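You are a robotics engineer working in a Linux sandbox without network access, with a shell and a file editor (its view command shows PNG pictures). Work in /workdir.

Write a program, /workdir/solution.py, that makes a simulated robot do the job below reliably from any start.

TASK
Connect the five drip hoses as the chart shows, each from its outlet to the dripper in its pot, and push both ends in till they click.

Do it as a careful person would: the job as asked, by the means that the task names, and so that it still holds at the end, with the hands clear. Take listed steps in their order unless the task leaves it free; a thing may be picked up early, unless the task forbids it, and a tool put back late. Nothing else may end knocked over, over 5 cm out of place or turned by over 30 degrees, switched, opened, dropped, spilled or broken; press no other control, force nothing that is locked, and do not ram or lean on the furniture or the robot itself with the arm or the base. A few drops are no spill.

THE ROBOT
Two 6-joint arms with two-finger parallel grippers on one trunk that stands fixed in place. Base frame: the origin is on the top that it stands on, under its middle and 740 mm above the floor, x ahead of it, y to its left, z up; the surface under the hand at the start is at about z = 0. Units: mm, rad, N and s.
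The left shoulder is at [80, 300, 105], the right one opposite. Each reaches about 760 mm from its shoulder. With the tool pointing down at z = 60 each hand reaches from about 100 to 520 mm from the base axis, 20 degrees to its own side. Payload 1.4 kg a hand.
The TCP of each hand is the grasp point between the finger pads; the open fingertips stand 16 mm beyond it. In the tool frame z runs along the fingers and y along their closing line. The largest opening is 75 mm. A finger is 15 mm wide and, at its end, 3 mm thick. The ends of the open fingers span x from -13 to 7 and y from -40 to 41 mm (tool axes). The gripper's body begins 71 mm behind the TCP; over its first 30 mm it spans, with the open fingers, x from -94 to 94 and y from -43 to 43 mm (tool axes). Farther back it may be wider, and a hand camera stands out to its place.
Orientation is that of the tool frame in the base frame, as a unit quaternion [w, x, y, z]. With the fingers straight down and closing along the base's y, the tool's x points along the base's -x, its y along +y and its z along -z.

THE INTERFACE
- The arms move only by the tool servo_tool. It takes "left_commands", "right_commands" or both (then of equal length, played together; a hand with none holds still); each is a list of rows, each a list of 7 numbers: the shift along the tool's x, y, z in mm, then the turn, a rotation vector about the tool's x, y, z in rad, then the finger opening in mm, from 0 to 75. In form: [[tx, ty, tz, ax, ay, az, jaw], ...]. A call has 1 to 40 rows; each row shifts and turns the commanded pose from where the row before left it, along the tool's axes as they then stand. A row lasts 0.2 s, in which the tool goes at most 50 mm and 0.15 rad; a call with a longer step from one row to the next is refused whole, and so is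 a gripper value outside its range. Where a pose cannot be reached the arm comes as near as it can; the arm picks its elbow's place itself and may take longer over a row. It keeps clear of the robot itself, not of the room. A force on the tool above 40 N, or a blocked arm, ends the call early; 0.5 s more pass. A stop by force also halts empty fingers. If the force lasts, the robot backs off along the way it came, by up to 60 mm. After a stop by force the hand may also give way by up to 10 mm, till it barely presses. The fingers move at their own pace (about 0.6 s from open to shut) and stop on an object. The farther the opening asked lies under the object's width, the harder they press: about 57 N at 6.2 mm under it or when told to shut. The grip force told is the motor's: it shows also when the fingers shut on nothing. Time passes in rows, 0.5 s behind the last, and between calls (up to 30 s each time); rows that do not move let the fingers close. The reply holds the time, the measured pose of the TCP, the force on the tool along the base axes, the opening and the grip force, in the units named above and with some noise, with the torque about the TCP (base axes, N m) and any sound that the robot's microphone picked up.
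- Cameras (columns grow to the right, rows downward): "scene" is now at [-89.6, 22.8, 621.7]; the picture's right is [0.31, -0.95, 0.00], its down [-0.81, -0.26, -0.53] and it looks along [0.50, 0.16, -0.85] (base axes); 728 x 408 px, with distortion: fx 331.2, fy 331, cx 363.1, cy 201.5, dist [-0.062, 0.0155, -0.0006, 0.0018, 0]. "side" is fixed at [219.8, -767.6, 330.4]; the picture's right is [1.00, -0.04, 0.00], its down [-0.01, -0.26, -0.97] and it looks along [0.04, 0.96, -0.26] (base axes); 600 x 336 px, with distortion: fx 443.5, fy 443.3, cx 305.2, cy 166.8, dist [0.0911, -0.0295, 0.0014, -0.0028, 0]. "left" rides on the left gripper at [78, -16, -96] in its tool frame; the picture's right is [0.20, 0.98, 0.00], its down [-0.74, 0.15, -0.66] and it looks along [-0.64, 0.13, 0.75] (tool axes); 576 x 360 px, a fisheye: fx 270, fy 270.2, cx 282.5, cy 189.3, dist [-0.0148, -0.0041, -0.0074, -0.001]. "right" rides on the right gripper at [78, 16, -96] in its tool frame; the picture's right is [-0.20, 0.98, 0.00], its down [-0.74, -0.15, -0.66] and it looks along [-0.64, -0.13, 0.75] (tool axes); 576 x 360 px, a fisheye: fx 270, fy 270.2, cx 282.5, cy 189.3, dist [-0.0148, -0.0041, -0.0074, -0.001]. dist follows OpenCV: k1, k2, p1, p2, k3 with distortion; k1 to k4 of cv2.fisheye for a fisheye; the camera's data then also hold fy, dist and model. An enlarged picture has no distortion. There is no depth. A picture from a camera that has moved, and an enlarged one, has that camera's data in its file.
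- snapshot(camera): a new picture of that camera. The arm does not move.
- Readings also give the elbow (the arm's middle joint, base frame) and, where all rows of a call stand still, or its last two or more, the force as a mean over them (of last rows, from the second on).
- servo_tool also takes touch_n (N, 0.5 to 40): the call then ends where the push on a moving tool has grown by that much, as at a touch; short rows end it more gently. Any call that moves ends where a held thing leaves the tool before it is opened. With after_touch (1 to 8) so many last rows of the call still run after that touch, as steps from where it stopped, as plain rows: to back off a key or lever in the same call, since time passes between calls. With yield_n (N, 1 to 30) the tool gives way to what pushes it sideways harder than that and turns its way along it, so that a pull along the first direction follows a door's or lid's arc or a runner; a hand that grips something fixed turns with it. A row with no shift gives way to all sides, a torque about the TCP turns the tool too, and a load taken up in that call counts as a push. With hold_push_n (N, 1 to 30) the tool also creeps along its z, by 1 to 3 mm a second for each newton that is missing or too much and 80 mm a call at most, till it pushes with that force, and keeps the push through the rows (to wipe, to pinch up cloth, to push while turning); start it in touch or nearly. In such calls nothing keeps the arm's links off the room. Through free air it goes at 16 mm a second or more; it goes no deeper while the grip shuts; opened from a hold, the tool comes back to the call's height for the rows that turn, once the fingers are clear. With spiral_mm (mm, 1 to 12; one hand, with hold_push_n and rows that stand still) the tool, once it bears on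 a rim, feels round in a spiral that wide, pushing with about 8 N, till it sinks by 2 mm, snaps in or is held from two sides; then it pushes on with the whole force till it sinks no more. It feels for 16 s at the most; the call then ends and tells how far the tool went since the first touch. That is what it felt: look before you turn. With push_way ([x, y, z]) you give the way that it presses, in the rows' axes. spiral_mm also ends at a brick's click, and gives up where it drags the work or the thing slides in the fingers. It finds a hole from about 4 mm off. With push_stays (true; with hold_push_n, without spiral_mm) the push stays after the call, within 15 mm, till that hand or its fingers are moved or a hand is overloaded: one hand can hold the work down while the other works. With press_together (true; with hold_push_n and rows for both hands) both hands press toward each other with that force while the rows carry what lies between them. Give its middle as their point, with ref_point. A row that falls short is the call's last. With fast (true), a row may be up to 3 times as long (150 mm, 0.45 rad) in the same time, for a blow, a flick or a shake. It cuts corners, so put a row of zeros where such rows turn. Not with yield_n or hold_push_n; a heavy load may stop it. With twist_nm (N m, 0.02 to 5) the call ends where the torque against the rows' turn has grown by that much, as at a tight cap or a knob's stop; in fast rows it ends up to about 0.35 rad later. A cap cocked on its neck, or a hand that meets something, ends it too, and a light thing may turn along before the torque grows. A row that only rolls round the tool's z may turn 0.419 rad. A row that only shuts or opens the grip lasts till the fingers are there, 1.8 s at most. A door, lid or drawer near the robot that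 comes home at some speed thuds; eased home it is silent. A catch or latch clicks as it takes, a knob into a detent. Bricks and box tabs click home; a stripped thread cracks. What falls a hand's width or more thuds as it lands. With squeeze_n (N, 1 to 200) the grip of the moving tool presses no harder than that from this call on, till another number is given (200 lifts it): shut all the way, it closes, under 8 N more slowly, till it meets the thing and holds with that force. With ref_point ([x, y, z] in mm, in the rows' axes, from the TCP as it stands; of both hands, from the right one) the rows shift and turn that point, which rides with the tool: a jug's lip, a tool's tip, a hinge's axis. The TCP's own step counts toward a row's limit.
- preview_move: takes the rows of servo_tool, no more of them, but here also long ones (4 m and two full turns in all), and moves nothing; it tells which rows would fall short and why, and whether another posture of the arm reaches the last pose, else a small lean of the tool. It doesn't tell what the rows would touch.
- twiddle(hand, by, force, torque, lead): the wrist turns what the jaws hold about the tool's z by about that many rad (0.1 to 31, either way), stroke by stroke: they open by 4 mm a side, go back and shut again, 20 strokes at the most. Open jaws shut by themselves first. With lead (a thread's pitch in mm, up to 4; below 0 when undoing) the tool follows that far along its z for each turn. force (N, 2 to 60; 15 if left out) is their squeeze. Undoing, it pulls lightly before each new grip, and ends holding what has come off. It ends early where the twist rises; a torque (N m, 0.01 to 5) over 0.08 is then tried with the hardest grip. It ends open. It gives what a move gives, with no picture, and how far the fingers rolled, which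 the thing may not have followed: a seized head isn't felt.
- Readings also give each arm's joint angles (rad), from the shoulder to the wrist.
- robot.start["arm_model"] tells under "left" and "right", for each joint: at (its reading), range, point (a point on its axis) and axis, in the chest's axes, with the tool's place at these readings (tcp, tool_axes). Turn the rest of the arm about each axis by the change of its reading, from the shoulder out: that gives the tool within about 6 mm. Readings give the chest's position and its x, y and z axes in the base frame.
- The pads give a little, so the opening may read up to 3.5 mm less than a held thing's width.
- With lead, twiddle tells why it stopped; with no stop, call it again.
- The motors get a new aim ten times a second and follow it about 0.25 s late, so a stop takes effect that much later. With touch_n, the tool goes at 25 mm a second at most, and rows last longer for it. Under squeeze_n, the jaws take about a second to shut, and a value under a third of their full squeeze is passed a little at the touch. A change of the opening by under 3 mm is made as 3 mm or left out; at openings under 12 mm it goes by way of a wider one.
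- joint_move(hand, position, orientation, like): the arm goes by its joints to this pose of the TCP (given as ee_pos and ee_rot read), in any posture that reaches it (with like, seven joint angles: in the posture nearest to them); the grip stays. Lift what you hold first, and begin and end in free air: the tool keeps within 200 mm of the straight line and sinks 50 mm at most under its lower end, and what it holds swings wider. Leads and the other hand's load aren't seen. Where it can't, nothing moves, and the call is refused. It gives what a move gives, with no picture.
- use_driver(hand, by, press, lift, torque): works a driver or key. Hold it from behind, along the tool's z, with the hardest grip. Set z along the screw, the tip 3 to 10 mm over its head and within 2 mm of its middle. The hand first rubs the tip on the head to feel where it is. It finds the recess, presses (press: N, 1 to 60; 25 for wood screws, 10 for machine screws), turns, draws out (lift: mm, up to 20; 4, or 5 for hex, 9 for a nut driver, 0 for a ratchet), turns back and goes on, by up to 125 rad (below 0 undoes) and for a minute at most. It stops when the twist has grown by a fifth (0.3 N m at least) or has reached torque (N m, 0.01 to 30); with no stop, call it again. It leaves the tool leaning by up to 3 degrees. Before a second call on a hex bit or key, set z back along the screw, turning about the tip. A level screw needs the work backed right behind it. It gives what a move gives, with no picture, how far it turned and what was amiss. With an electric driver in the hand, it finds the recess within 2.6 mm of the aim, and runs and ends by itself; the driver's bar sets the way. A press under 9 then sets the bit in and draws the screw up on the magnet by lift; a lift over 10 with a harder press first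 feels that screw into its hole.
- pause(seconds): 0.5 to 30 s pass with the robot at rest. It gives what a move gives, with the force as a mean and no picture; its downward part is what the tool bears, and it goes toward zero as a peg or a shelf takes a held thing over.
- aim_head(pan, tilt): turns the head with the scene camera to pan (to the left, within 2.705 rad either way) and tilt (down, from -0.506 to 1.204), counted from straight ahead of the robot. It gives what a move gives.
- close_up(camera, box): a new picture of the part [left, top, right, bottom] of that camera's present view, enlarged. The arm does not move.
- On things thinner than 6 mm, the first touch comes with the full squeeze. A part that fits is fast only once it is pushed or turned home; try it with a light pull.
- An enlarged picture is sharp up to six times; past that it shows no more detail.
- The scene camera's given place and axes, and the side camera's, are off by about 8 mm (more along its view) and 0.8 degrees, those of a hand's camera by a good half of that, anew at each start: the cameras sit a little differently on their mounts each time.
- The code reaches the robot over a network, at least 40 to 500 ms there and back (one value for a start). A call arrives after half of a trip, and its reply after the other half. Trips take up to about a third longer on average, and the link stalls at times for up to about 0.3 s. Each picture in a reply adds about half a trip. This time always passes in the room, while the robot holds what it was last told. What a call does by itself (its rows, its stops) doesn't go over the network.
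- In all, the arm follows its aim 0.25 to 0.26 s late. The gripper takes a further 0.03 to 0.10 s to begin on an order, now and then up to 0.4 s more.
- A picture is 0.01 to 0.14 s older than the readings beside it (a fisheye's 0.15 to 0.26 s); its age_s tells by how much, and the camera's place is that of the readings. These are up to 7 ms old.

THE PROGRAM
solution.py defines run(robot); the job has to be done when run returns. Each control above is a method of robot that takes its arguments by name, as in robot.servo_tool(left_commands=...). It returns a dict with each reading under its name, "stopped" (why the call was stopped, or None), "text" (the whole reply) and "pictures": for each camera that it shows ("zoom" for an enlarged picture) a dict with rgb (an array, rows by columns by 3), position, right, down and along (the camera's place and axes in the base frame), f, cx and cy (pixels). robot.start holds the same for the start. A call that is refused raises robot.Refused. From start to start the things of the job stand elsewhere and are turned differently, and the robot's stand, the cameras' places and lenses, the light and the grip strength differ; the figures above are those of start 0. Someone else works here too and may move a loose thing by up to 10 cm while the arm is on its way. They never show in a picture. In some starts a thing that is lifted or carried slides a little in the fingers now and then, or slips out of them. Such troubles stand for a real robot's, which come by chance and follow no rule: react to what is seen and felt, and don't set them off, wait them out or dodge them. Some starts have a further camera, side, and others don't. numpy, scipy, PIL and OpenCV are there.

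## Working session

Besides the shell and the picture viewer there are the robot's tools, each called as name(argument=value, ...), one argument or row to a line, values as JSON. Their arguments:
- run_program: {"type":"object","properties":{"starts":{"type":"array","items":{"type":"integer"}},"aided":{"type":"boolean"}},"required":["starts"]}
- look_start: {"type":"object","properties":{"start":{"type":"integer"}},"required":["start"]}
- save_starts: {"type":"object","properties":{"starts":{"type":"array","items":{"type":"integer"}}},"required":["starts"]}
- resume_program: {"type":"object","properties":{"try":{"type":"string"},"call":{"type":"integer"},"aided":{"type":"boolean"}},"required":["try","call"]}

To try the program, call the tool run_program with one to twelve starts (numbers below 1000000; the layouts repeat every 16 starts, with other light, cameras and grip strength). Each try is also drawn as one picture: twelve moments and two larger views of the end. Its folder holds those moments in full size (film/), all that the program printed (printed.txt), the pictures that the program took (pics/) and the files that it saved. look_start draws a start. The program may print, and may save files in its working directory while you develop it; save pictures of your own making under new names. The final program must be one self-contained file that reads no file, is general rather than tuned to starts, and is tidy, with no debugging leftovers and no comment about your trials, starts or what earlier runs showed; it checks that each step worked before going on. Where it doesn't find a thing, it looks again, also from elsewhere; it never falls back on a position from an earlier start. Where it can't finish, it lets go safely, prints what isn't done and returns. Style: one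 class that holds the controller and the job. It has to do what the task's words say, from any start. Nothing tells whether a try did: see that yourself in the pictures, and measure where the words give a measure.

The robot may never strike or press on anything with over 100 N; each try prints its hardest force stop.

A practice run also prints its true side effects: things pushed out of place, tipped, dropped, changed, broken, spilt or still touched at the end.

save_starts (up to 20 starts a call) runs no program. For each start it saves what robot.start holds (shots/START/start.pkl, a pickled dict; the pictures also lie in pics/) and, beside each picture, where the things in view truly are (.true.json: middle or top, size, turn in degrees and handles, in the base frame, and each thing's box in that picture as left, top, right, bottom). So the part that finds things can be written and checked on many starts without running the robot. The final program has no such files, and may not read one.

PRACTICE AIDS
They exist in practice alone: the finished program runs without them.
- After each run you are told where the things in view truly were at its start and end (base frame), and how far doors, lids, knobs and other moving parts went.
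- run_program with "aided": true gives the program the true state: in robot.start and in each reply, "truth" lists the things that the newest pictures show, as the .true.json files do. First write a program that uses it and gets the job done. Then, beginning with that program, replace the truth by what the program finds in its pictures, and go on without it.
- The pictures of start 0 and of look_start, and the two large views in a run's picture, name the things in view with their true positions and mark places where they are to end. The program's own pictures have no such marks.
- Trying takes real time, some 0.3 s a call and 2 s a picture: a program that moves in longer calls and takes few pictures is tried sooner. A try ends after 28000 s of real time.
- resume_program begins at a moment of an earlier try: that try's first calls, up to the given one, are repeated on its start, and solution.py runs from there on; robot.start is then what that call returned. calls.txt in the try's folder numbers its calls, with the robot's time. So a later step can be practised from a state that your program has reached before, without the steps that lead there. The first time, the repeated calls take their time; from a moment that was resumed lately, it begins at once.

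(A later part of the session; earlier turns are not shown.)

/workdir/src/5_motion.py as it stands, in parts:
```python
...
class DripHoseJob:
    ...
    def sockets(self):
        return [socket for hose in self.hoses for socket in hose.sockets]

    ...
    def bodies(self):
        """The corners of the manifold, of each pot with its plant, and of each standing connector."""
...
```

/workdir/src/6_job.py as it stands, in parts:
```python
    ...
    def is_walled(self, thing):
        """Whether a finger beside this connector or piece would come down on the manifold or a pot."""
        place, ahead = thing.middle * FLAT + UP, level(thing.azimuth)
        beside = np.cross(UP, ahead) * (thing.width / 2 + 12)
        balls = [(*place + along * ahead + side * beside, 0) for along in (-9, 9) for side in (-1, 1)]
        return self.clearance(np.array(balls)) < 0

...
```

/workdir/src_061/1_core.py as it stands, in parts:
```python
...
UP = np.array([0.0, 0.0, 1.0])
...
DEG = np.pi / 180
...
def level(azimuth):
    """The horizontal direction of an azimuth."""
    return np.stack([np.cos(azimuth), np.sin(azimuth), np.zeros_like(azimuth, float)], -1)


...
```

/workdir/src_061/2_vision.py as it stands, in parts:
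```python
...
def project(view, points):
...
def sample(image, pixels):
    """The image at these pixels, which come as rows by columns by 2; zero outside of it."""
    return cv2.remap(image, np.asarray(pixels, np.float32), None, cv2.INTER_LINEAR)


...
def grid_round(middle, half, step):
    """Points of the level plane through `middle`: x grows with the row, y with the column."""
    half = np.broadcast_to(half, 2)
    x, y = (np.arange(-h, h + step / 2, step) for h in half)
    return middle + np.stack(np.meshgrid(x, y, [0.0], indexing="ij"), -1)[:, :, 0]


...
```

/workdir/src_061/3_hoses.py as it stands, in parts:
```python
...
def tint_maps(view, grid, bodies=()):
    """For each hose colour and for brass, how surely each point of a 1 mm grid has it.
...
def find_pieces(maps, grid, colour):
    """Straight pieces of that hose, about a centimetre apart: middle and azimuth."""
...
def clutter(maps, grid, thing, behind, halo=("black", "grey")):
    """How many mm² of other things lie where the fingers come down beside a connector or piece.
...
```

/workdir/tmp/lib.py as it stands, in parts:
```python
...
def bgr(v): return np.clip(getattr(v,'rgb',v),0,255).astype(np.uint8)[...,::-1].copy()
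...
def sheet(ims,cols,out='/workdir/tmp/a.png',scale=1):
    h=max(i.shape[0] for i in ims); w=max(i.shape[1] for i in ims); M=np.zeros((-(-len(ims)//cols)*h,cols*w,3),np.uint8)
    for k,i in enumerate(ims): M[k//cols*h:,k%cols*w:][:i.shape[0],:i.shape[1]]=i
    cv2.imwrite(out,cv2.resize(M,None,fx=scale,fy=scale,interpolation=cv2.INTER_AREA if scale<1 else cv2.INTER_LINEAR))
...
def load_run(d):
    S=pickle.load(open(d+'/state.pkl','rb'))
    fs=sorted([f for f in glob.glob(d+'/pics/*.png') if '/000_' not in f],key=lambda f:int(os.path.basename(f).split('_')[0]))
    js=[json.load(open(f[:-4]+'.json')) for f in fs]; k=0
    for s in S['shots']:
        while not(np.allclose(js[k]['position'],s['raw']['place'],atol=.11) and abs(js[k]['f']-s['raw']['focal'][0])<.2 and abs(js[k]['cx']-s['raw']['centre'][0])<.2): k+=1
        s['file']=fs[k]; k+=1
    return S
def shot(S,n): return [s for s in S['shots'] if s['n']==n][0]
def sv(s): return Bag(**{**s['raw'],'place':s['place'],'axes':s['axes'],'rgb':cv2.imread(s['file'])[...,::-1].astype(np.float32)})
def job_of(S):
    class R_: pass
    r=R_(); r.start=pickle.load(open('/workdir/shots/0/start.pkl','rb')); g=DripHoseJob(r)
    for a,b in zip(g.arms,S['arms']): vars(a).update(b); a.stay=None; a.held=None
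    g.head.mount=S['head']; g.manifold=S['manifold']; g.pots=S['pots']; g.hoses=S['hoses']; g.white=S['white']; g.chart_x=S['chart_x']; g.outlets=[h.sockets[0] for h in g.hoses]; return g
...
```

View /workdir/runs/062_start322/film.png

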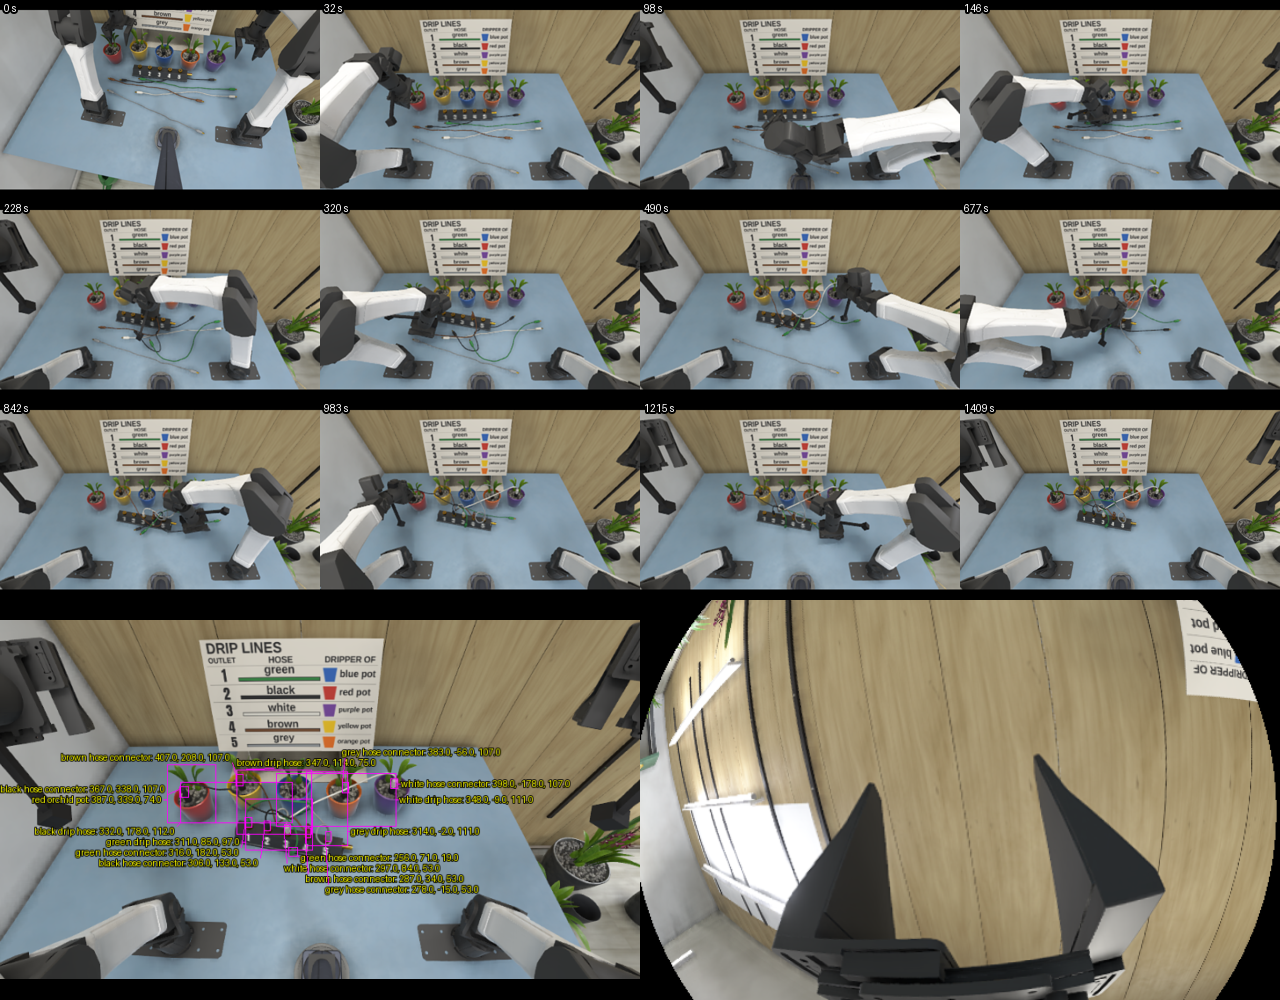

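```bash
cd /workdir && grep -v "push \|pin \|socket\|tilt" runs/062_start322/log.txt | cut -c1-200 | awk -F'[][ ]' '$2>=682' | grep -v " 0 \[\]$" | head -60; echo; grep -n "==" runs/062_start322/log.txt; cat tmp/show.py tmp/tops.py
```

```text
[682 1240] digits [ 0.4 -4.2  0. ]
[684 1240] green 0 [(231, -132, -52, 1.02, 0)]
[685 1240] digits [ 0.4 -4.2  0. ]
[703 1292] green 0 [(230, -134, -52, 1.1, 0)]
[703 1292] == green right PLUG outlet 1 [ 230.5 -134.3    6. ] 20
[705 1302] seen [2.7 1.  0. ] 0.4 1.09 clutter 0.0
[711 1310] down off [-0.5 -2.6 -3.1] w 23.9 F [-1.6, -1.1, 2.6]
[712 1312] shut 58.2 off [-0.5 -2.6 -2.9] w 11.2 F [-0.7, -0.5, 2.6]
[723 1329] lowered off [-2.5  0.6 -0.8] w 11.2 F [-0.6, -2.7, 0.3]
[725 1336] worked off [-3.   0.7 -4.4] w 11.2 F [1.5, -0.2, -0.2]
[727 1340] pivoted off [-3.4 -1.2  0.9] w 26.2 F [-4.5, -9.8, -3.2]
[731 1345] !! servo_tool None snap
[737 1360] digits [ 0.6 -4.1  0. ]
[740 1360] digits [ 0.6 -4.1  0. ]

11:[62 124] == green left MOVE [266.6  93.3   6. ] 5.0 [130.   -5.5   6. ] 46
23:[86 170] == brown right PLUG outlet 4 [ 197.  -128.2    6. ] -10
59:[137 270] == brown left MOVE [251.  289.2   6. ] 12.0 [230.  339.5   6. ] 77
70:[161 310] == brown left PLUG the yellow pot [215.6 318.2   6. ] -10
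95:[204 386] == white left PLUG outlet 3 [196.3 165.2   6. ] -10
121:[243 453] == white right PLUG the purple pot [ 226.6 -203.1    6. ] 10
144:[283 521] == black right MOVE [ 266.1 -101.8    6. ] 5.0 [ 220.  -185.5    6. ] 77
168:[334 602] == grey left MOVE [ 72.3 -70.8   6. ] 5.0 [205.  -35.5   6. ] -150
179:[358 644] == grey left PLUG outlet 5 [179.7 296.9   6. ] -40
207:[404 728] == grey right MOVE [144.6 -83.9   6. ] 12.0 [ 185.  -275.5    6. ] -109
217:[427 766] == grey right PLUG the orange pot [ 180.7 -264.8    6. ] 10
239:[463 833] == black right PLUG outlet 2 [ 238.7 -216.2    6. ] 10
264:[505 905] == black left MOVE [239.3 111.5   6. ] 12.0 [110.  -50.5   6. ] -160
278:[533 954] == black left PLUG the red pot [144.6 -16.1   6. ] -10
303:[573 1024] == green right MOVE [ 301.4 -158.     6. ] 12.0 [ 200.  -125.5    6. ] -69
319:[615 1115] == green right MOVE [ 197. -130.    6.] 12.0 [ 170.  -155.5    6. ] -78
329:[638 1155] == green right MOVE [ 166.  -152.2    6. ] 12.0 [ 215.  -170.5    6. ] -62
339:[661 1197] == green right MOVE [ 205.4 -169.5    6. ] 12.0 [ 245.  -125.5    6. ] -38
355:[703 1292] == green right PLUG outlet 1 [ 230.5 -134.3    6. ] 20
exec(open('/workdir/tmp/lib.py').read())
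# usage: show.py run cols width tag1,tag2 [slice]
r=sorted(glob.glob('/workdir/runs/'+sys.argv[1]+'*'))[-1]; S=load_run(r); tags=sys.argv[4].split(','); W=int(sys.argv[3]); ims=[]
L=[s for s in S['shots'] if (s['zoom'] or s['tag']=='pick') and any(s['tag'].startswith(t) for t in tags)]
if len(sys.argv)>5: L=eval('L['+sys.argv[5]+']')
for s in L:
    im=cv2.imread(s['file']); k=W/im.shape[1]; im=cv2.resize(im,None,fx=k,fy=k,interpolation=cv2.INTER_AREA)
    if s['cam']!='scene': im=im[::-1,::-1].copy()
    cv2.putText(im,'%d %s'%(s['n'],s['tag']),(3,14),0,.45,(0,255,255),1); ims.append(im)
sheet(ims,int(sys.argv[2]))
exec(open('/workdir/tmp/lib.py').read())
# usage: tops.py run cols mm_per_px n1,n2,...   top views of the table scans that end at about these calls
r=sorted(glob.glob('/workdir/runs/'+sys.argv[1]+'*'))[-1]; S=load_run(r)
L=[s for s in S['shots'] if s['tag']=='table' and s['zoom'] and s['cam']=='scene']
grid=grid_round(np.array([290,0,6.]),(230,420),float(sys.argv[3])); ims=[]
def wide(s): return s['raw']['focal'][0]<560
pairs=[(a,b) for a,b in zip(L,L[1:]) if b['n']==a['n']+1 and abs(a['raw']['focal'][0]-b['raw']['focal'][0])<40 and a['raw']['centre'][0]<b['raw']['centre'][0]-150]
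for n in map(int,sys.argv[4].split(',')):
    a,b=min(pairs,key=lambda p:abs(p[1]['n']-n))
    i=[sample(sv(s).rgb,project(sv(s),grid)) for s in (a,b)]
    im=bgr(np.where((grid[...,1:2]<0),i[0],i[1])[::-1,::-1]); cv2.putText(im,str(b['n']),(3,20),0,.7,(0,255,255),2); ims.append(im)
sheet(ims,int(sys.argv[2]))
```

```bash
cd /workdir && python3 tmp/tops.py 062_start322 3 1.4 62,86,283,334,505,532,573,596,638,684,739,756; tail -30 runs/062_start322/log.txt | cut -c1-200
```

```text
[703 1292] brown 0 []
[703 1292] grey 0 []
[703 1292] == green right PLUG outlet 1 [ 230.5 -134.3    6. ] 20
[705 1302] seen [2.7 1.  0. ] 0.4 1.09 clutter 0.0
[711 1310] down off [-0.5 -2.6 -3.1] w 23.9 F [-1.6, -1.1, 2.6]
[712 1312] shut 58.2 off [-0.5 -2.6 -2.9] w 11.2 F [-0.7, -0.5, 2.6]
[714 1313] pin 0 [1.8 0.2 1. ] [-0.4 -0.1  0.7] 0.67
[717 1321] pin 0 [ 0.1 -0.1  0. ] [ 0.3  0.1 -0.6] 0.62
[717 1321] socket [ 4.5 -2.9 -6.4] 0.50
[719 1324] pin 0 [-0. -0. -0.] [ 0.4  0.1 -0.7] 0.57
[719 1324] socket [-0.1 -0.4  0.3] 0.40
[723 1329] lowered off [-2.5  0.6 -0.8] w 11.2 F [-0.6, -2.7, 0.3]
[725 1336] worked off [-3.   0.7 -4.4] w 11.2 F [1.5, -0.2, -0.2]
[727 1340] pivoted off [-3.4 -1.2  0.9] w 26.2 F [-4.5, -9.8, -3.2]
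[728 1340] tilt 
[730 1345] push 16 1 0  off [-3.2 -2.  -4.5] w 11.2 F [-0.4, -0.1, 15.6]
[731 1345] !! servo_tool None snap
[731 1347] push 28 2 0  off [-4.2 -2.7 -9.9] w 11.0 F [1.2, 1.2, 16.6]
[737 1360] digits [ 0.6 -4.1  0. ]
[739 1360] green 0 []
[739 1360] black 0 []
[739 1360] white 0 []
[739 1360] brown 0 []
[739 1360] grey 0 []
[740 1360] digits [ 0.6 -4.1  0. ]
[756 1405] green 0 []
[756 1405] black 0 []
[756 1405] white 0 []
[756 1405] brown 0 []
[756 1405] grey 0 []
```

View /workdir/tmp/a.png

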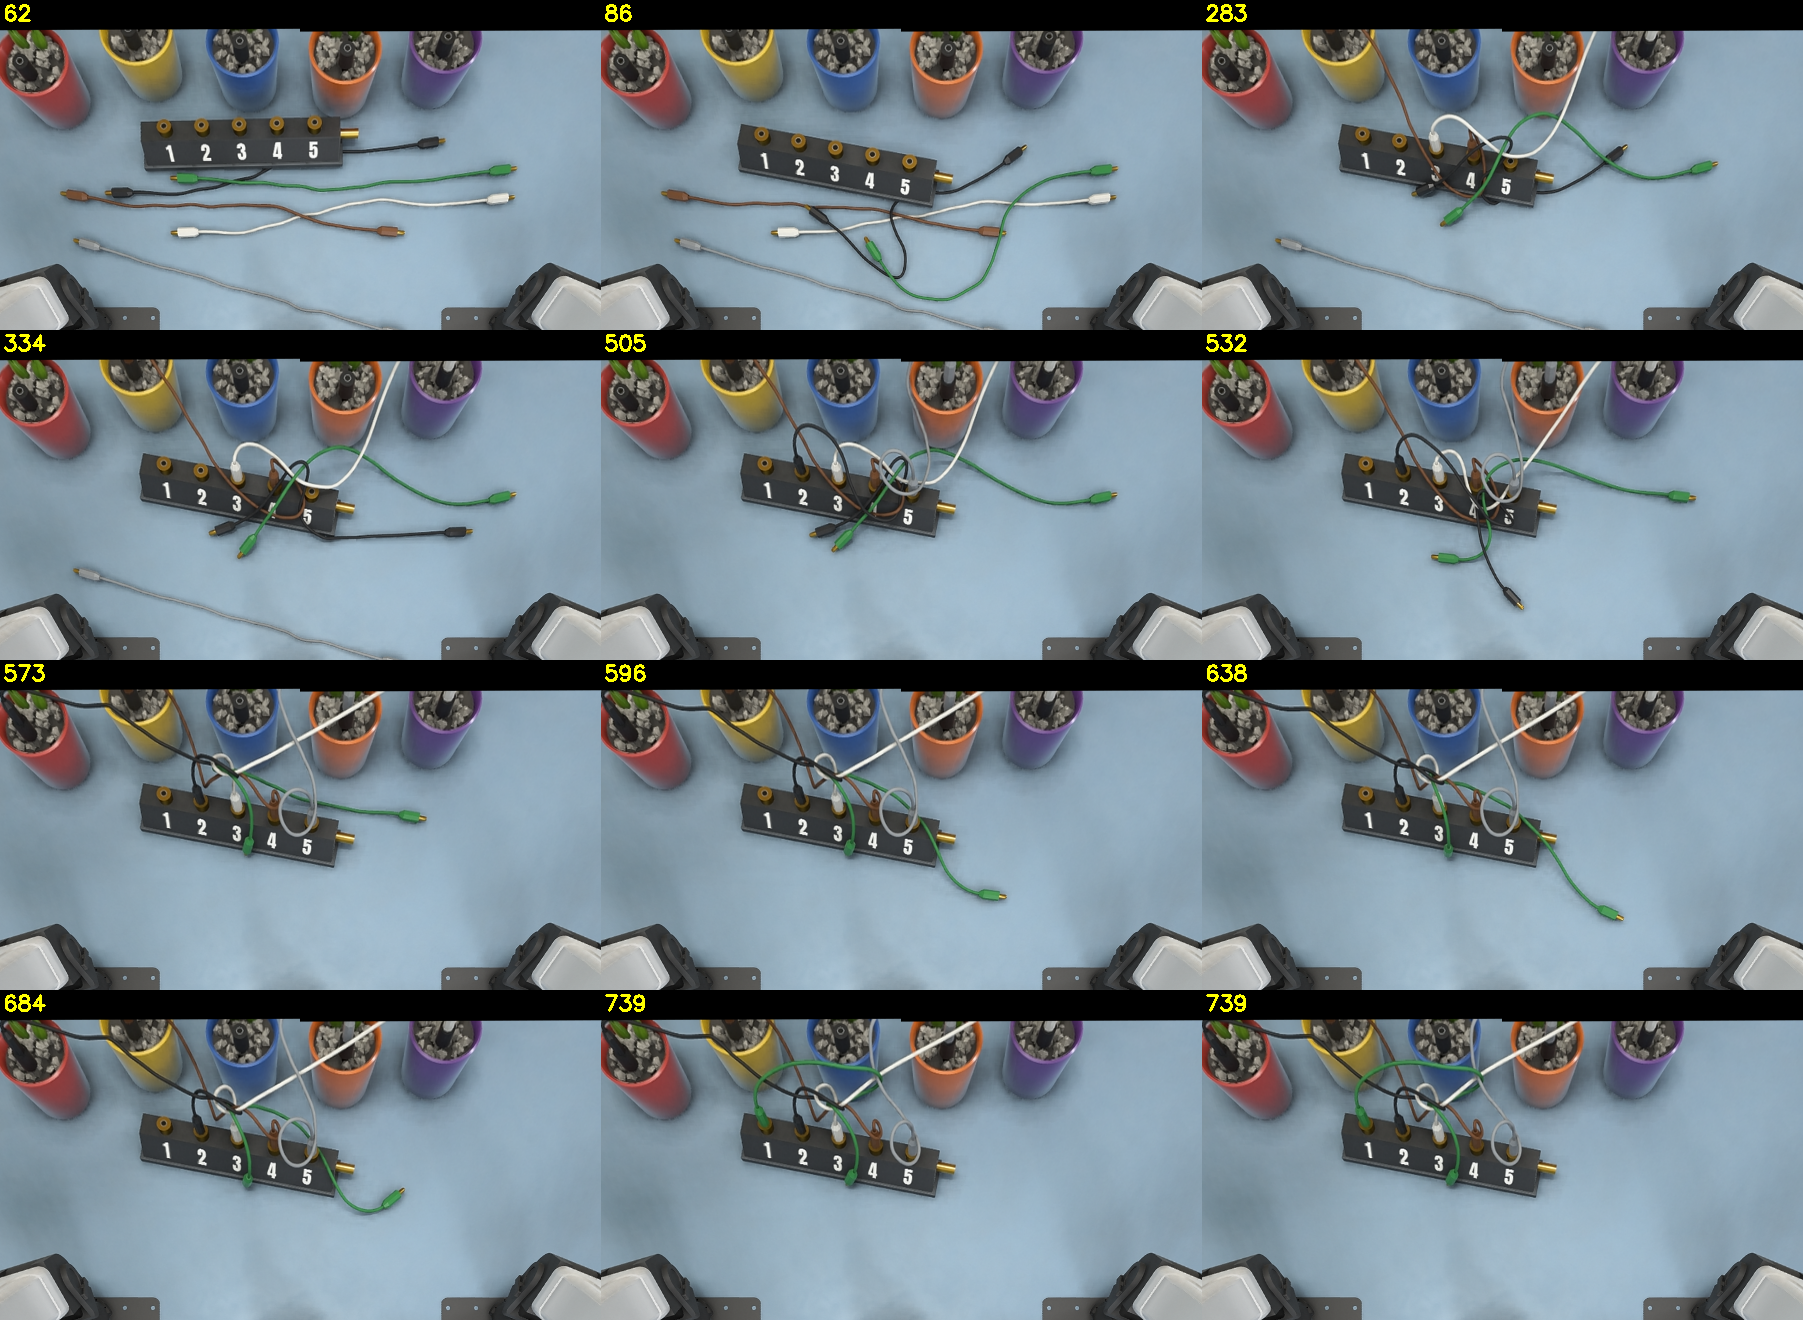

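```bash
cd /workdir; ls runs | grep -E "start(2|18|34|50|66|82|98|114|130|146|162|178|194|210|226|242|258|274|290|306|322|338)$"; for r in $(ls runs | grep -E "^0[4-6].*start(2|18|34|50|66|82|98|114|130|146|162|178|194|210|226|242|258|274|290|306|322|338)$"); do echo "# $r"; grep "==" runs/$r/log.txt | head -5 | cut -c1-110; done
```

```text
015_start2
020_start18
042_start178
043_start178
044_start178
045_start178
046_start194
047_start2
048_start194
049_start194
050_start194
051_start210
052_start226
054_start242
055_start258
056_start274
056_start290
058_start306
062_start322
062_start338
# 042_start178
[60 81] == brown right PLUG outlet 4 [ 197.7 -126.5    6. ] 10
[98 140] == brown left PLUG the yellow pot [244.1 318.3   6. ] -10
[133 194] == white left PLUG outlet 3 [194.3 165.2   6. ] -10
[169 248] == grey left PLUG outlet 5 [177.3 303.2   6. ] -10
[200 309] == green right PLUG outlet 1 [ 286.7 -284.2    6. ] 20
# 043_start178
# 044_start178
# 045_start178
[8 83] == black left MOVE [283.   99.5   6. ] 5.0 [130.   54.5   6. ] -12
[32 116] == black right MOVE [180.5  37.4   6. ] 5.0 [ 130.  -140.5    6. ] 47
[55 147] == black right MOVE [196.7 -60.5   6. ] 5.0 [ 280.  -170.5    6. ] 108
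[77 179] == black right PLUG outlet 2 [181.3 -83.8   6. ] 10
[86 192] == black left MOVE [181.3 -83.8   6. ] 12.0 [215.  294.5   6. ] 76
# 046_start194
[62 82] == grey left PLUG outlet 5 [179.3 301.5   6. ] -10
[82 110] == brown right PLUG outlet 4 [ 197.3 -127.6    6. ] 10
[127 172] == brown left PLUG the yellow pot [246.7 318.5   6. ] -10
[161 225] == white left PLUG outlet 3 [195.3 164.5   6. ] -10
[206 291] == grey left PLUG outlet 5 [179.3 301.5   6. ] -10
# 047_start2
# 048_start194
[7 518] == grey left PLUG outlet 5 [179.3 301.5   6. ] -10
[17 533] == green left MOVE [274.7 149.3   6. ] 12.0 [155.   39.5   6. ] -140
[26 548] == grey left MOVE [179.  301.2   6. ] 12.0 [200.  249.5   6. ] 69
[49 577] == grey left PLUG outlet 5 [189.7 252.8   6. ] -10
[89 634] == black right MOVE [ 313.6 -112.3    6. ] 5.0 [160.  -80.5   6. ] 4
# 049_start194
[8 83] == black right MOVE [ 315.3 -132.2    6. ] 5.0 [145.  -95.5   6. ] 5
[49 150] == black right MOVE [182.3 -92.8   6. ] 5.0 [130.  -65.5   6. ] 2
    self.say('==', step.hose.colour, step.arm.name, *(('PLUG', step.socket.name, step.thing and step.thing.mid
    if a[0]=='==' and (s.nfail>=getattr(s,'maxfail',5) or s.nstep>20): raise KeyError('dev abort')
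# 050_start194
[8 83] == black right MOVE [ 314.6 -130.3    6. ] 5.0 [130.  -95.5   6. ] 9
[58 157] == white left PLUG outlet 3 [195.6 164.2   6. ] -10
    self.say('==', step.hose.colour, step.arm.name, *(('PLUG', step.socket.name, step.thing and step.thing.mid
    if a[0]=='==' and (s.nfail>=getattr(s,'maxfail',5) or s.nstep>20): raise KeyError('dev abort')
# 051_start210
[62 85] == black right MOVE [ 313.  -130.3    6. ] 5.0 [ 280.  -215.5    6. ] 79
[109 146] == brown right PLUG outlet 4 [ 195.3 -128.8    6. ] 10
[147 199] == brown left PLUG the yellow pot [245.6 315.5   6. ] -10
[183 253] == white left PLUG outlet 3 [194.  162.5   6. ] -10
[241 333] == white right PLUG the purple pot [ 242.  -280.2    6. ] 10
# 052_start226
[60 86] == black right MOVE [ 311.  -120.3    6. ] 5.0 [ 280.  -215.5    6. ] 80
[107 147] == brown right PLUG outlet 4 [ 194.7 -127.3    6. ] 10
[144 201] == brown left PLUG the yellow pot [242.7 320.5   6. ] -10
[183 260] == white left PLUG outlet 3 [191.3 165.5   6. ] -10
[230 328] == white right MOVE [ 244.3 -258.8    6. ] 12.0 [ 200.  -185.5    6. ] -92
# 054_start242
[62 124] == brown right PLUG outlet 4 [ 199.3 -127.5    6. ] 10
[106 206] == brown left PLUG the yellow pot [248.7 320.2   6. ] -10
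[147 284] == white left PLUG outlet 3 [197.6 164.2   6. ] -10
[187 354] == white right MOVE [ 247.7 -271.2    6. ] 12.0 [ 215.  -200.5    6. ] -88
[211 394] == white right PLUG the purple pot [ 206.4 -201.     6. ] 10
# 055_start258
[60 124] == green right PLUG outlet 1 [ 287.7 -284.2    6. ] 40
[95 194] == green left MOVE [277.3 150.5   6. ] 12.0 [140.  -35.5   6. ] -153
[113 225] == green left MOVE [282.9 107.    6. ] 5.0 [265.  219.5   6. ] -78
[134 260] == black right MOVE [ 315.  -114.3    6. ] 5.0 [ 235.  -185.5    6. ] 58
[174 328] == brown right PLUG outlet 4 [ 199.3 -125.9    6. ] 10
# 056_start274
[60 118] == green left MOVE [264.6  99.3   6. ] 5.0 [250.  -20.5   6. ] 84
[81 155] == green left MOVE [268.4 166.4   6. ] 12.0 [155.   99.5   6. ] 109
[105 195] == green left PLUG outlet 1 [150.4 104.6   6. ] 10
[146 264] == green right MOVE [ 283.3 -184.     6. ] 12.0 [140.  -35.5   6. ] -152
[169 303] == green left PLUG the blue pot [143.3 -36.2   6. ] -10
# 056_start290
[60 116] == green left MOVE [266.6  99.3   6. ] 5.0 [250.  -20.5   6. ] 83
[81 151] == green left MOVE [270.6 165.    6. ] 12.0 [155.   99.5   6. ] 109
[107 193] == green left PLUG outlet 1 [150.3 103.3   6. ] 10
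[150 265] == green right MOVE [ 284.3 -187.3    6. ] 12.0 [140.  -35.5   6. ] -153
[174 304] == green left PLUG the blue pot [142.3 -39.1   6. ] -10
# 058_start306
[60 103] == green left MOVE [263.3  49.4   6. ] 5.0 [250.  -65.5   6. ] 84
[83 138] == black right MOVE [ 312.  -113.3    6. ] 5.0 [ 235.  -185.5    6. ] 59
[132 202] == brown right PLUG outlet 4 [ 196.3 -126.8    6. ] 10
[168 257] == brown left PLUG the yellow pot [246.  319.9   6. ] -10
[203 312] == grey right MOVE [100.   29.5   6. ] 5.0 [ 265.  -230.5    6. ] 147
# 062_start322
[62 124] == green left MOVE [266.6  93.3   6. ] 5.0 [130.   -5.5   6. ] 46
[86 170] == brown right PLUG outlet 4 [ 197.  -128.2    6. ] -10
[137 270] == brown left MOVE [251.  289.2   6. ] 12.0 [230.  339.5   6. ] 77
[161 310] == brown left PLUG the yellow pot [215.6 318.2   6. ] -10
[204 386] == white left PLUG outlet 3 [196.3 165.2   6. ] -10
# 062_start338
[60 106] == green left MOVE [266.3 103.2   6. ] 5.0 [250.  -20.5   6. ] 83
[85 142] == black right MOVE [ 315.6 -125.3    6. ] 5.0 [ 235.  -185.5    6. ] 57
[133 204] == black right MOVE [ 315.6 -142.     6. ] 5.0 [ 235.  -215.5    6. ] 63
[178 266] == grey left MOVE [103.6  39.3   6. ] 5.0 [220.  114.5   6. ] -126
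[201 301] == green right MOVE [ 290.5 -290.     6. ] 12.0 [ 245.  -365.5    6. ] -92grep: runs/043_start178/log.txt: No such file or directory
grep: runs/047_start2/log.txt: No such file or directory
```

```bash
cd /workdir && python3 tmp/show.py 062_start322 2 800 pick 0:2
```

```text
(no output)
```

View /workdir/tmp/a.png

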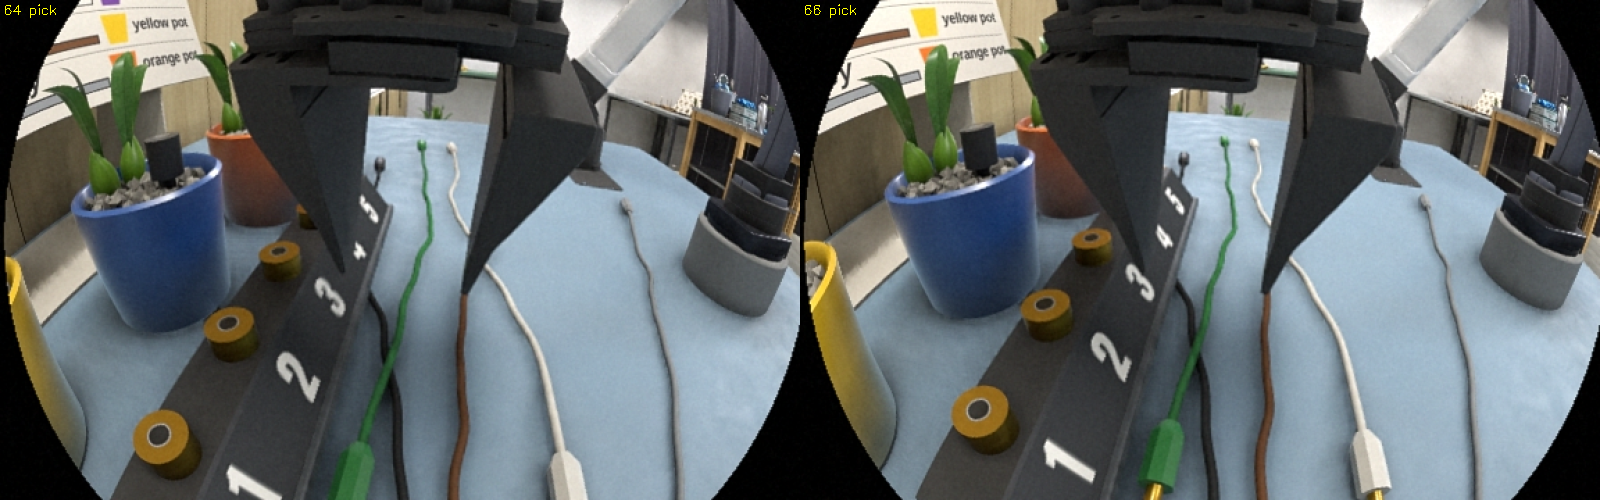

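```bash
cd /workdir && cat > tmp/t24.py <<'EOF'
exec(open('/workdir/tmp/lib.py').read())
r=sorted(glob.glob('/workdir/runs/'+sys.argv[1]+'*'))[-1]; S=load_run(r); g=job_of(S)
n=int(sys.argv[2]); s=shot(S,n); mid=np.array([float(sys.argv[3]),float(sys.argv[4]),6.]); col=sys.argv[5]
for k in g.sockets(): k.taken=False
g.manifold.place=np.array([322.6,80.5,0]); a=np.radians(-2); g.manifold.axes=np.column_stack([level(a-np.pi/2),level(a),UP])
grid=grid_round(mid,60,1.0); v=sv(s); maps=tint_maps(v,grid,g.bodies())
for p in sorted(find_pieces(maps,grid,col),key=lambda p:p.middle[1]):
    print(p.middle,round(p.azimuth/DEG),'%.2f'%p.score,g.is_walled(p),clutter(maps,grid,p,9,halo=()),clutter(maps,grid,p,9),clutter(maps,grid,p,22,halo=()))
im=bgr(sample(v.rgb,project(v,grid)))
ims=[im]+[cv2.cvtColor(np.uint8(maps[k]*255),cv2.COLOR_GRAY2BGR) for k in maps]
sheet([i[::-1,::-1] for i in ims],4,scale=3)
EOF
python3 tmp/t24.py 062_start322 64 266.6 93.3 green; cat dev/dbg.py
```

```text
[265.25  33.24   6.  ] 85 0.53 False 0.0 0.0 0.0
[265.26  33.54   6.  ] 80 0.53 False 0.0 0.0 0.0
[266.9   43.07   6.  ] 80 0.86 False 0.0 0.0 0.0
[266.58  43.3    6.  ] 80 0.86 False 0.0 0.0 0.0
[267.91  53.18   6.  ] 85 1.00 False 0.0 0.0 0.0
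[268.25  63.3    6.  ] 90 1.00 False 8.0 8.0 8.0
[268.59  78.3    6.  ] 90 1.00 False 88.0 64.0 90.0
[268.59  83.3    6.  ] 90 1.00 False 94.0 55.0 111.0
[268.91  93.18   6.  ] 85 1.00 False 64.0 18.0 117.0
[269.91 103.18   6.  ] 85 1.00 False 17.0 0.0 81.0
[270.58 113.13   6.  ] 85 1.00 False 15.0 1.0 45.0
[271.91 123.18   6.  ] 85 1.00 False 72.0 29.0 73.0
[272.25 133.24   6.  ] 85 1.00 False 96.0 64.0 119.0
[272.58 148.95   6.  ] 95 0.57 False 64.0 63.0 132.0


# ---------------- development only ----------------
import pickle,time,traceback
np.set_printoptions(precision=1,suppress=True,linewidth=170)
class Dbg(DripHoseJob):
    def __init__(s,robot):
        s.log=open('log.txt','w'); s.shots=[]; s.strays=[]; s.T={}; s.ncall=0
        class P:
            start=robot.start; Refused=robot.Refused
            def __getattr__(_,n):
                def f(**k):
                    r=getattr(robot,n)(**k); s.ncall+=1
                    if r.get('stopped') or r.get('heard'): s.say('!!',n,r.get('stopped'),r.get('heard'))
                    for l in r['text'].split('\n'):
                        if n=='servo_tool' and 'row ' in l and not r.get('stopped'): s.say('!! short',l[:300])
                    if 'truth' in r and r.get('pictures'): s.truth=r['truth']
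                    return r
                return f
        if 'left' not in robot.start.get('pictures',{}) or 'arm_model' not in robot.start:
            d=pickle.load(open('/workdir/shots/0/start.pkl','rb')); robot.start['arm_model']=d['arm_model']; robot.start['pictures']=d['pictures']
            if 'left_ee_pos' not in robot.start: r=robot.pause(seconds=.5); robot.start.update({k:v for k,v in r.items() if k!='pictures'})
            robot.start['chest position']=robot.start.get('chest position',d['chest position'])
        super().__init__(P())
    def restore(s,run,plugged=()):
        S=pickle.load(open(f'/workdir/runs/{run}/state.pkl','rb'))
        for a,b in zip(s.arms,S['arms']): vars(a).update({k:b[k] for k in ('shift','bias','sag','mount','eye','gaze')})
        s.head.mount=S['head']; s.manifold=S['manifold']; s.pots=S['pots']; s.hoses=S['hoses']; s.white=S['white']; s.chart_x=S['chart_x']
        for h in s.hoses:
            h.misses=[]; h.snag=None; h.is_clear=False; h.laid=[]; h.draws=0; h.lifts=0; h.setbacks=0; h.rank=0; h.pieces=[]
            for k in h.sockets: k.plugged=k.taken=k.name in plugged; k.failed=[]
        s.outlets=[h.sockets[0] for h in s.hoses]
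        for a in s.arms:
            if abs(s.joints(a)-PARKED).max()<.05: a.command=PARKED; a.parked=True
        s.aim_head()
        for a in s.arms: s.take(a)
    def note(s,arm,tag,goal,at=None):
        p,R=s.pose(arm); at=GRASP if at is None else at
        s.say(tag,'off',p+R@at-goal,'w',s.reply[arm.name+'_grip_width'],'F',s.reply[arm.name+'_wrist_force'])
    def say(s,*a):
        print('[%d %.0f]'%(s.ncall,s.reply['t']),*a,file=s.log,flush=True)
        s.nfail=getattr(s,'nfail',0)+(a[0]=='FAIL'); s.nstep=getattr(s,'nstep',0)+(a[0]=='==')
        if a[0]=='==' and (s.nfail>=getattr(s,'maxfail',7) or s.nstep>26): raise KeyError('dev abort')
    def take(s,camera,box=None):
        v,q=super().take(camera,box); c=s.corrected(camera,v,q)
        s.shots.append(dict(n=s.ncall,cam=camera.name,zoom=box is not None,raw={k:x for k,x in vars(v).items() if k!='rgb'},q=q,place=c.place,axes=c.axes,tool=None if q is None else s.pose(camera,q),truth=getattr(s,'truth',None),tag=getattr(s,'tag','')))
        return v,q
    def adjust(s,*a):
        pickle.dump((a[0],[(c.name,vars(v),q) for c,v,q in a[1]],[(f[0].name,vars(f[1]),*f[2:]) for f in a[2]]),open('adjust.pkl','wb')) if getattr(s,'keep',0) else 0
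        t=time.process_time(); super().adjust(*a); s.say('adjust %.1fs'%(time.process_time()-t),'head',s.head.mount[:3],s.head.mount[3:]/DEG,'manifold',s.manifold.place)
        for m in s.arms: s.say(m.name,m.shift,m.bias/DEG,m.sag*1000,m.mount[:3],m.mount[3:]/DEG)
    def dump(s):
        pickle.dump(dict(strays=s.strays,shots=s.shots,arms=[{k:v for k,v in vars(a).items() if k!='view'} for a in s.arms],head=s.head.mount,manifold=s.manifold,pots=s.pots,hoses=s.hoses,white=s.white,chart_x=s.chart_x),open('state.pkl','wb'))
    def conns(s,colour=None): return [t for t in s.truth if t['name'].endswith('connector') and (colour is None or t['name'].startswith(colour))]
    def true(s,arm,go=True):
        if not go or not hasattr(s,'truth'): return ''
        s.take(arm); p,R=s.pose(arm); g=p+R@GRASP
        return [(t['tilt'],t['centre']) for t in s.conns() if length(np.array(t['centre'])-g)<30]
```

View /workdir/tmp/a.png

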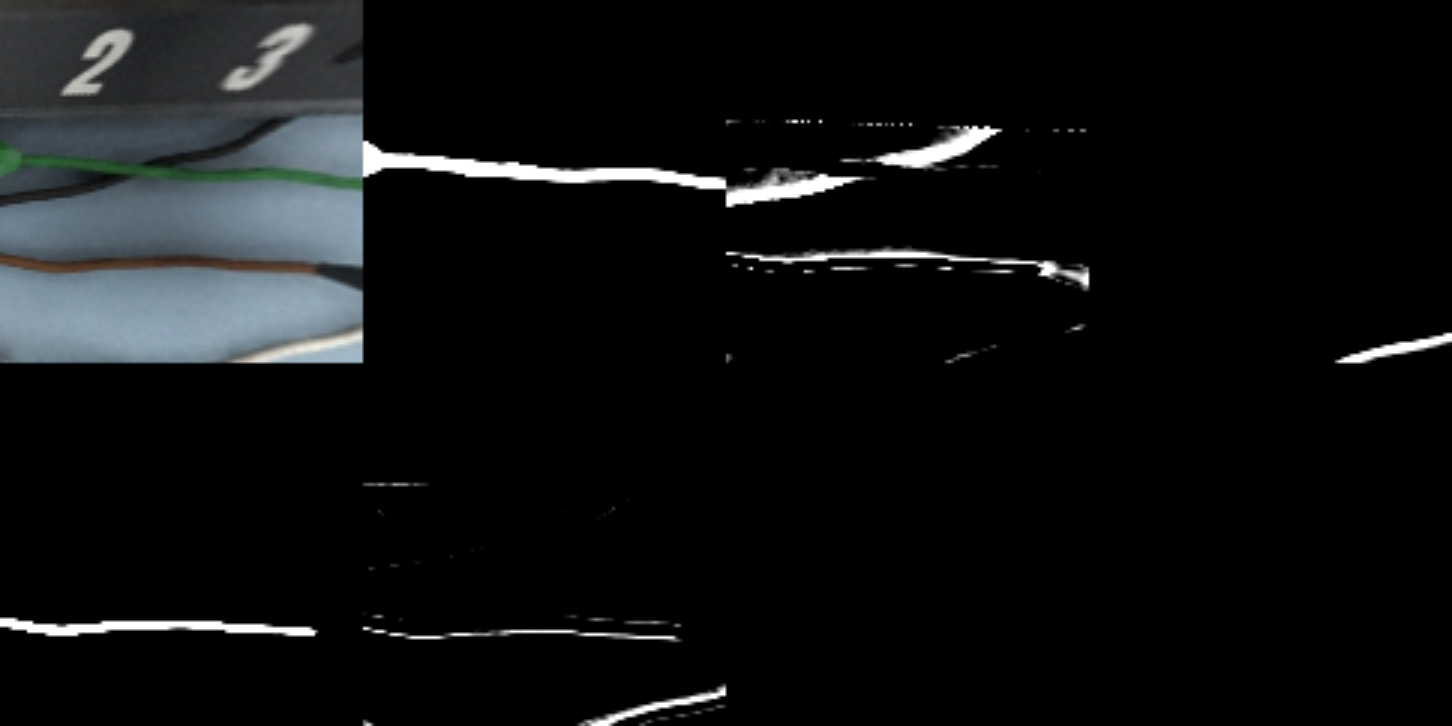

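```bash
cd /workdir && python3 tmp/tops.py 051_start210 3 1.4 62,109,400 && cp tmp/a.png tmp/b1.png && python3 tmp/tops.py 052_start226 3 1.4 60,107,400 && cp tmp/a.png tmp/b2.png && python3 tmp/tops.py 058_start306 3 1.4 60,83,132 && cp tmp/a.png tmp/b3.png && python3 tmp/tops.py 062_start338 3 1.4 85,133,178 && python3 -c "
import cv2,numpy as np
cv2.imwrite('/workdir/tmp/a.png',np.vstack([cv2.imread('/workdir/tmp/%s.png'%n) for n in ('b1','b2','b3','a')]))"
```

```text
(no output)
```

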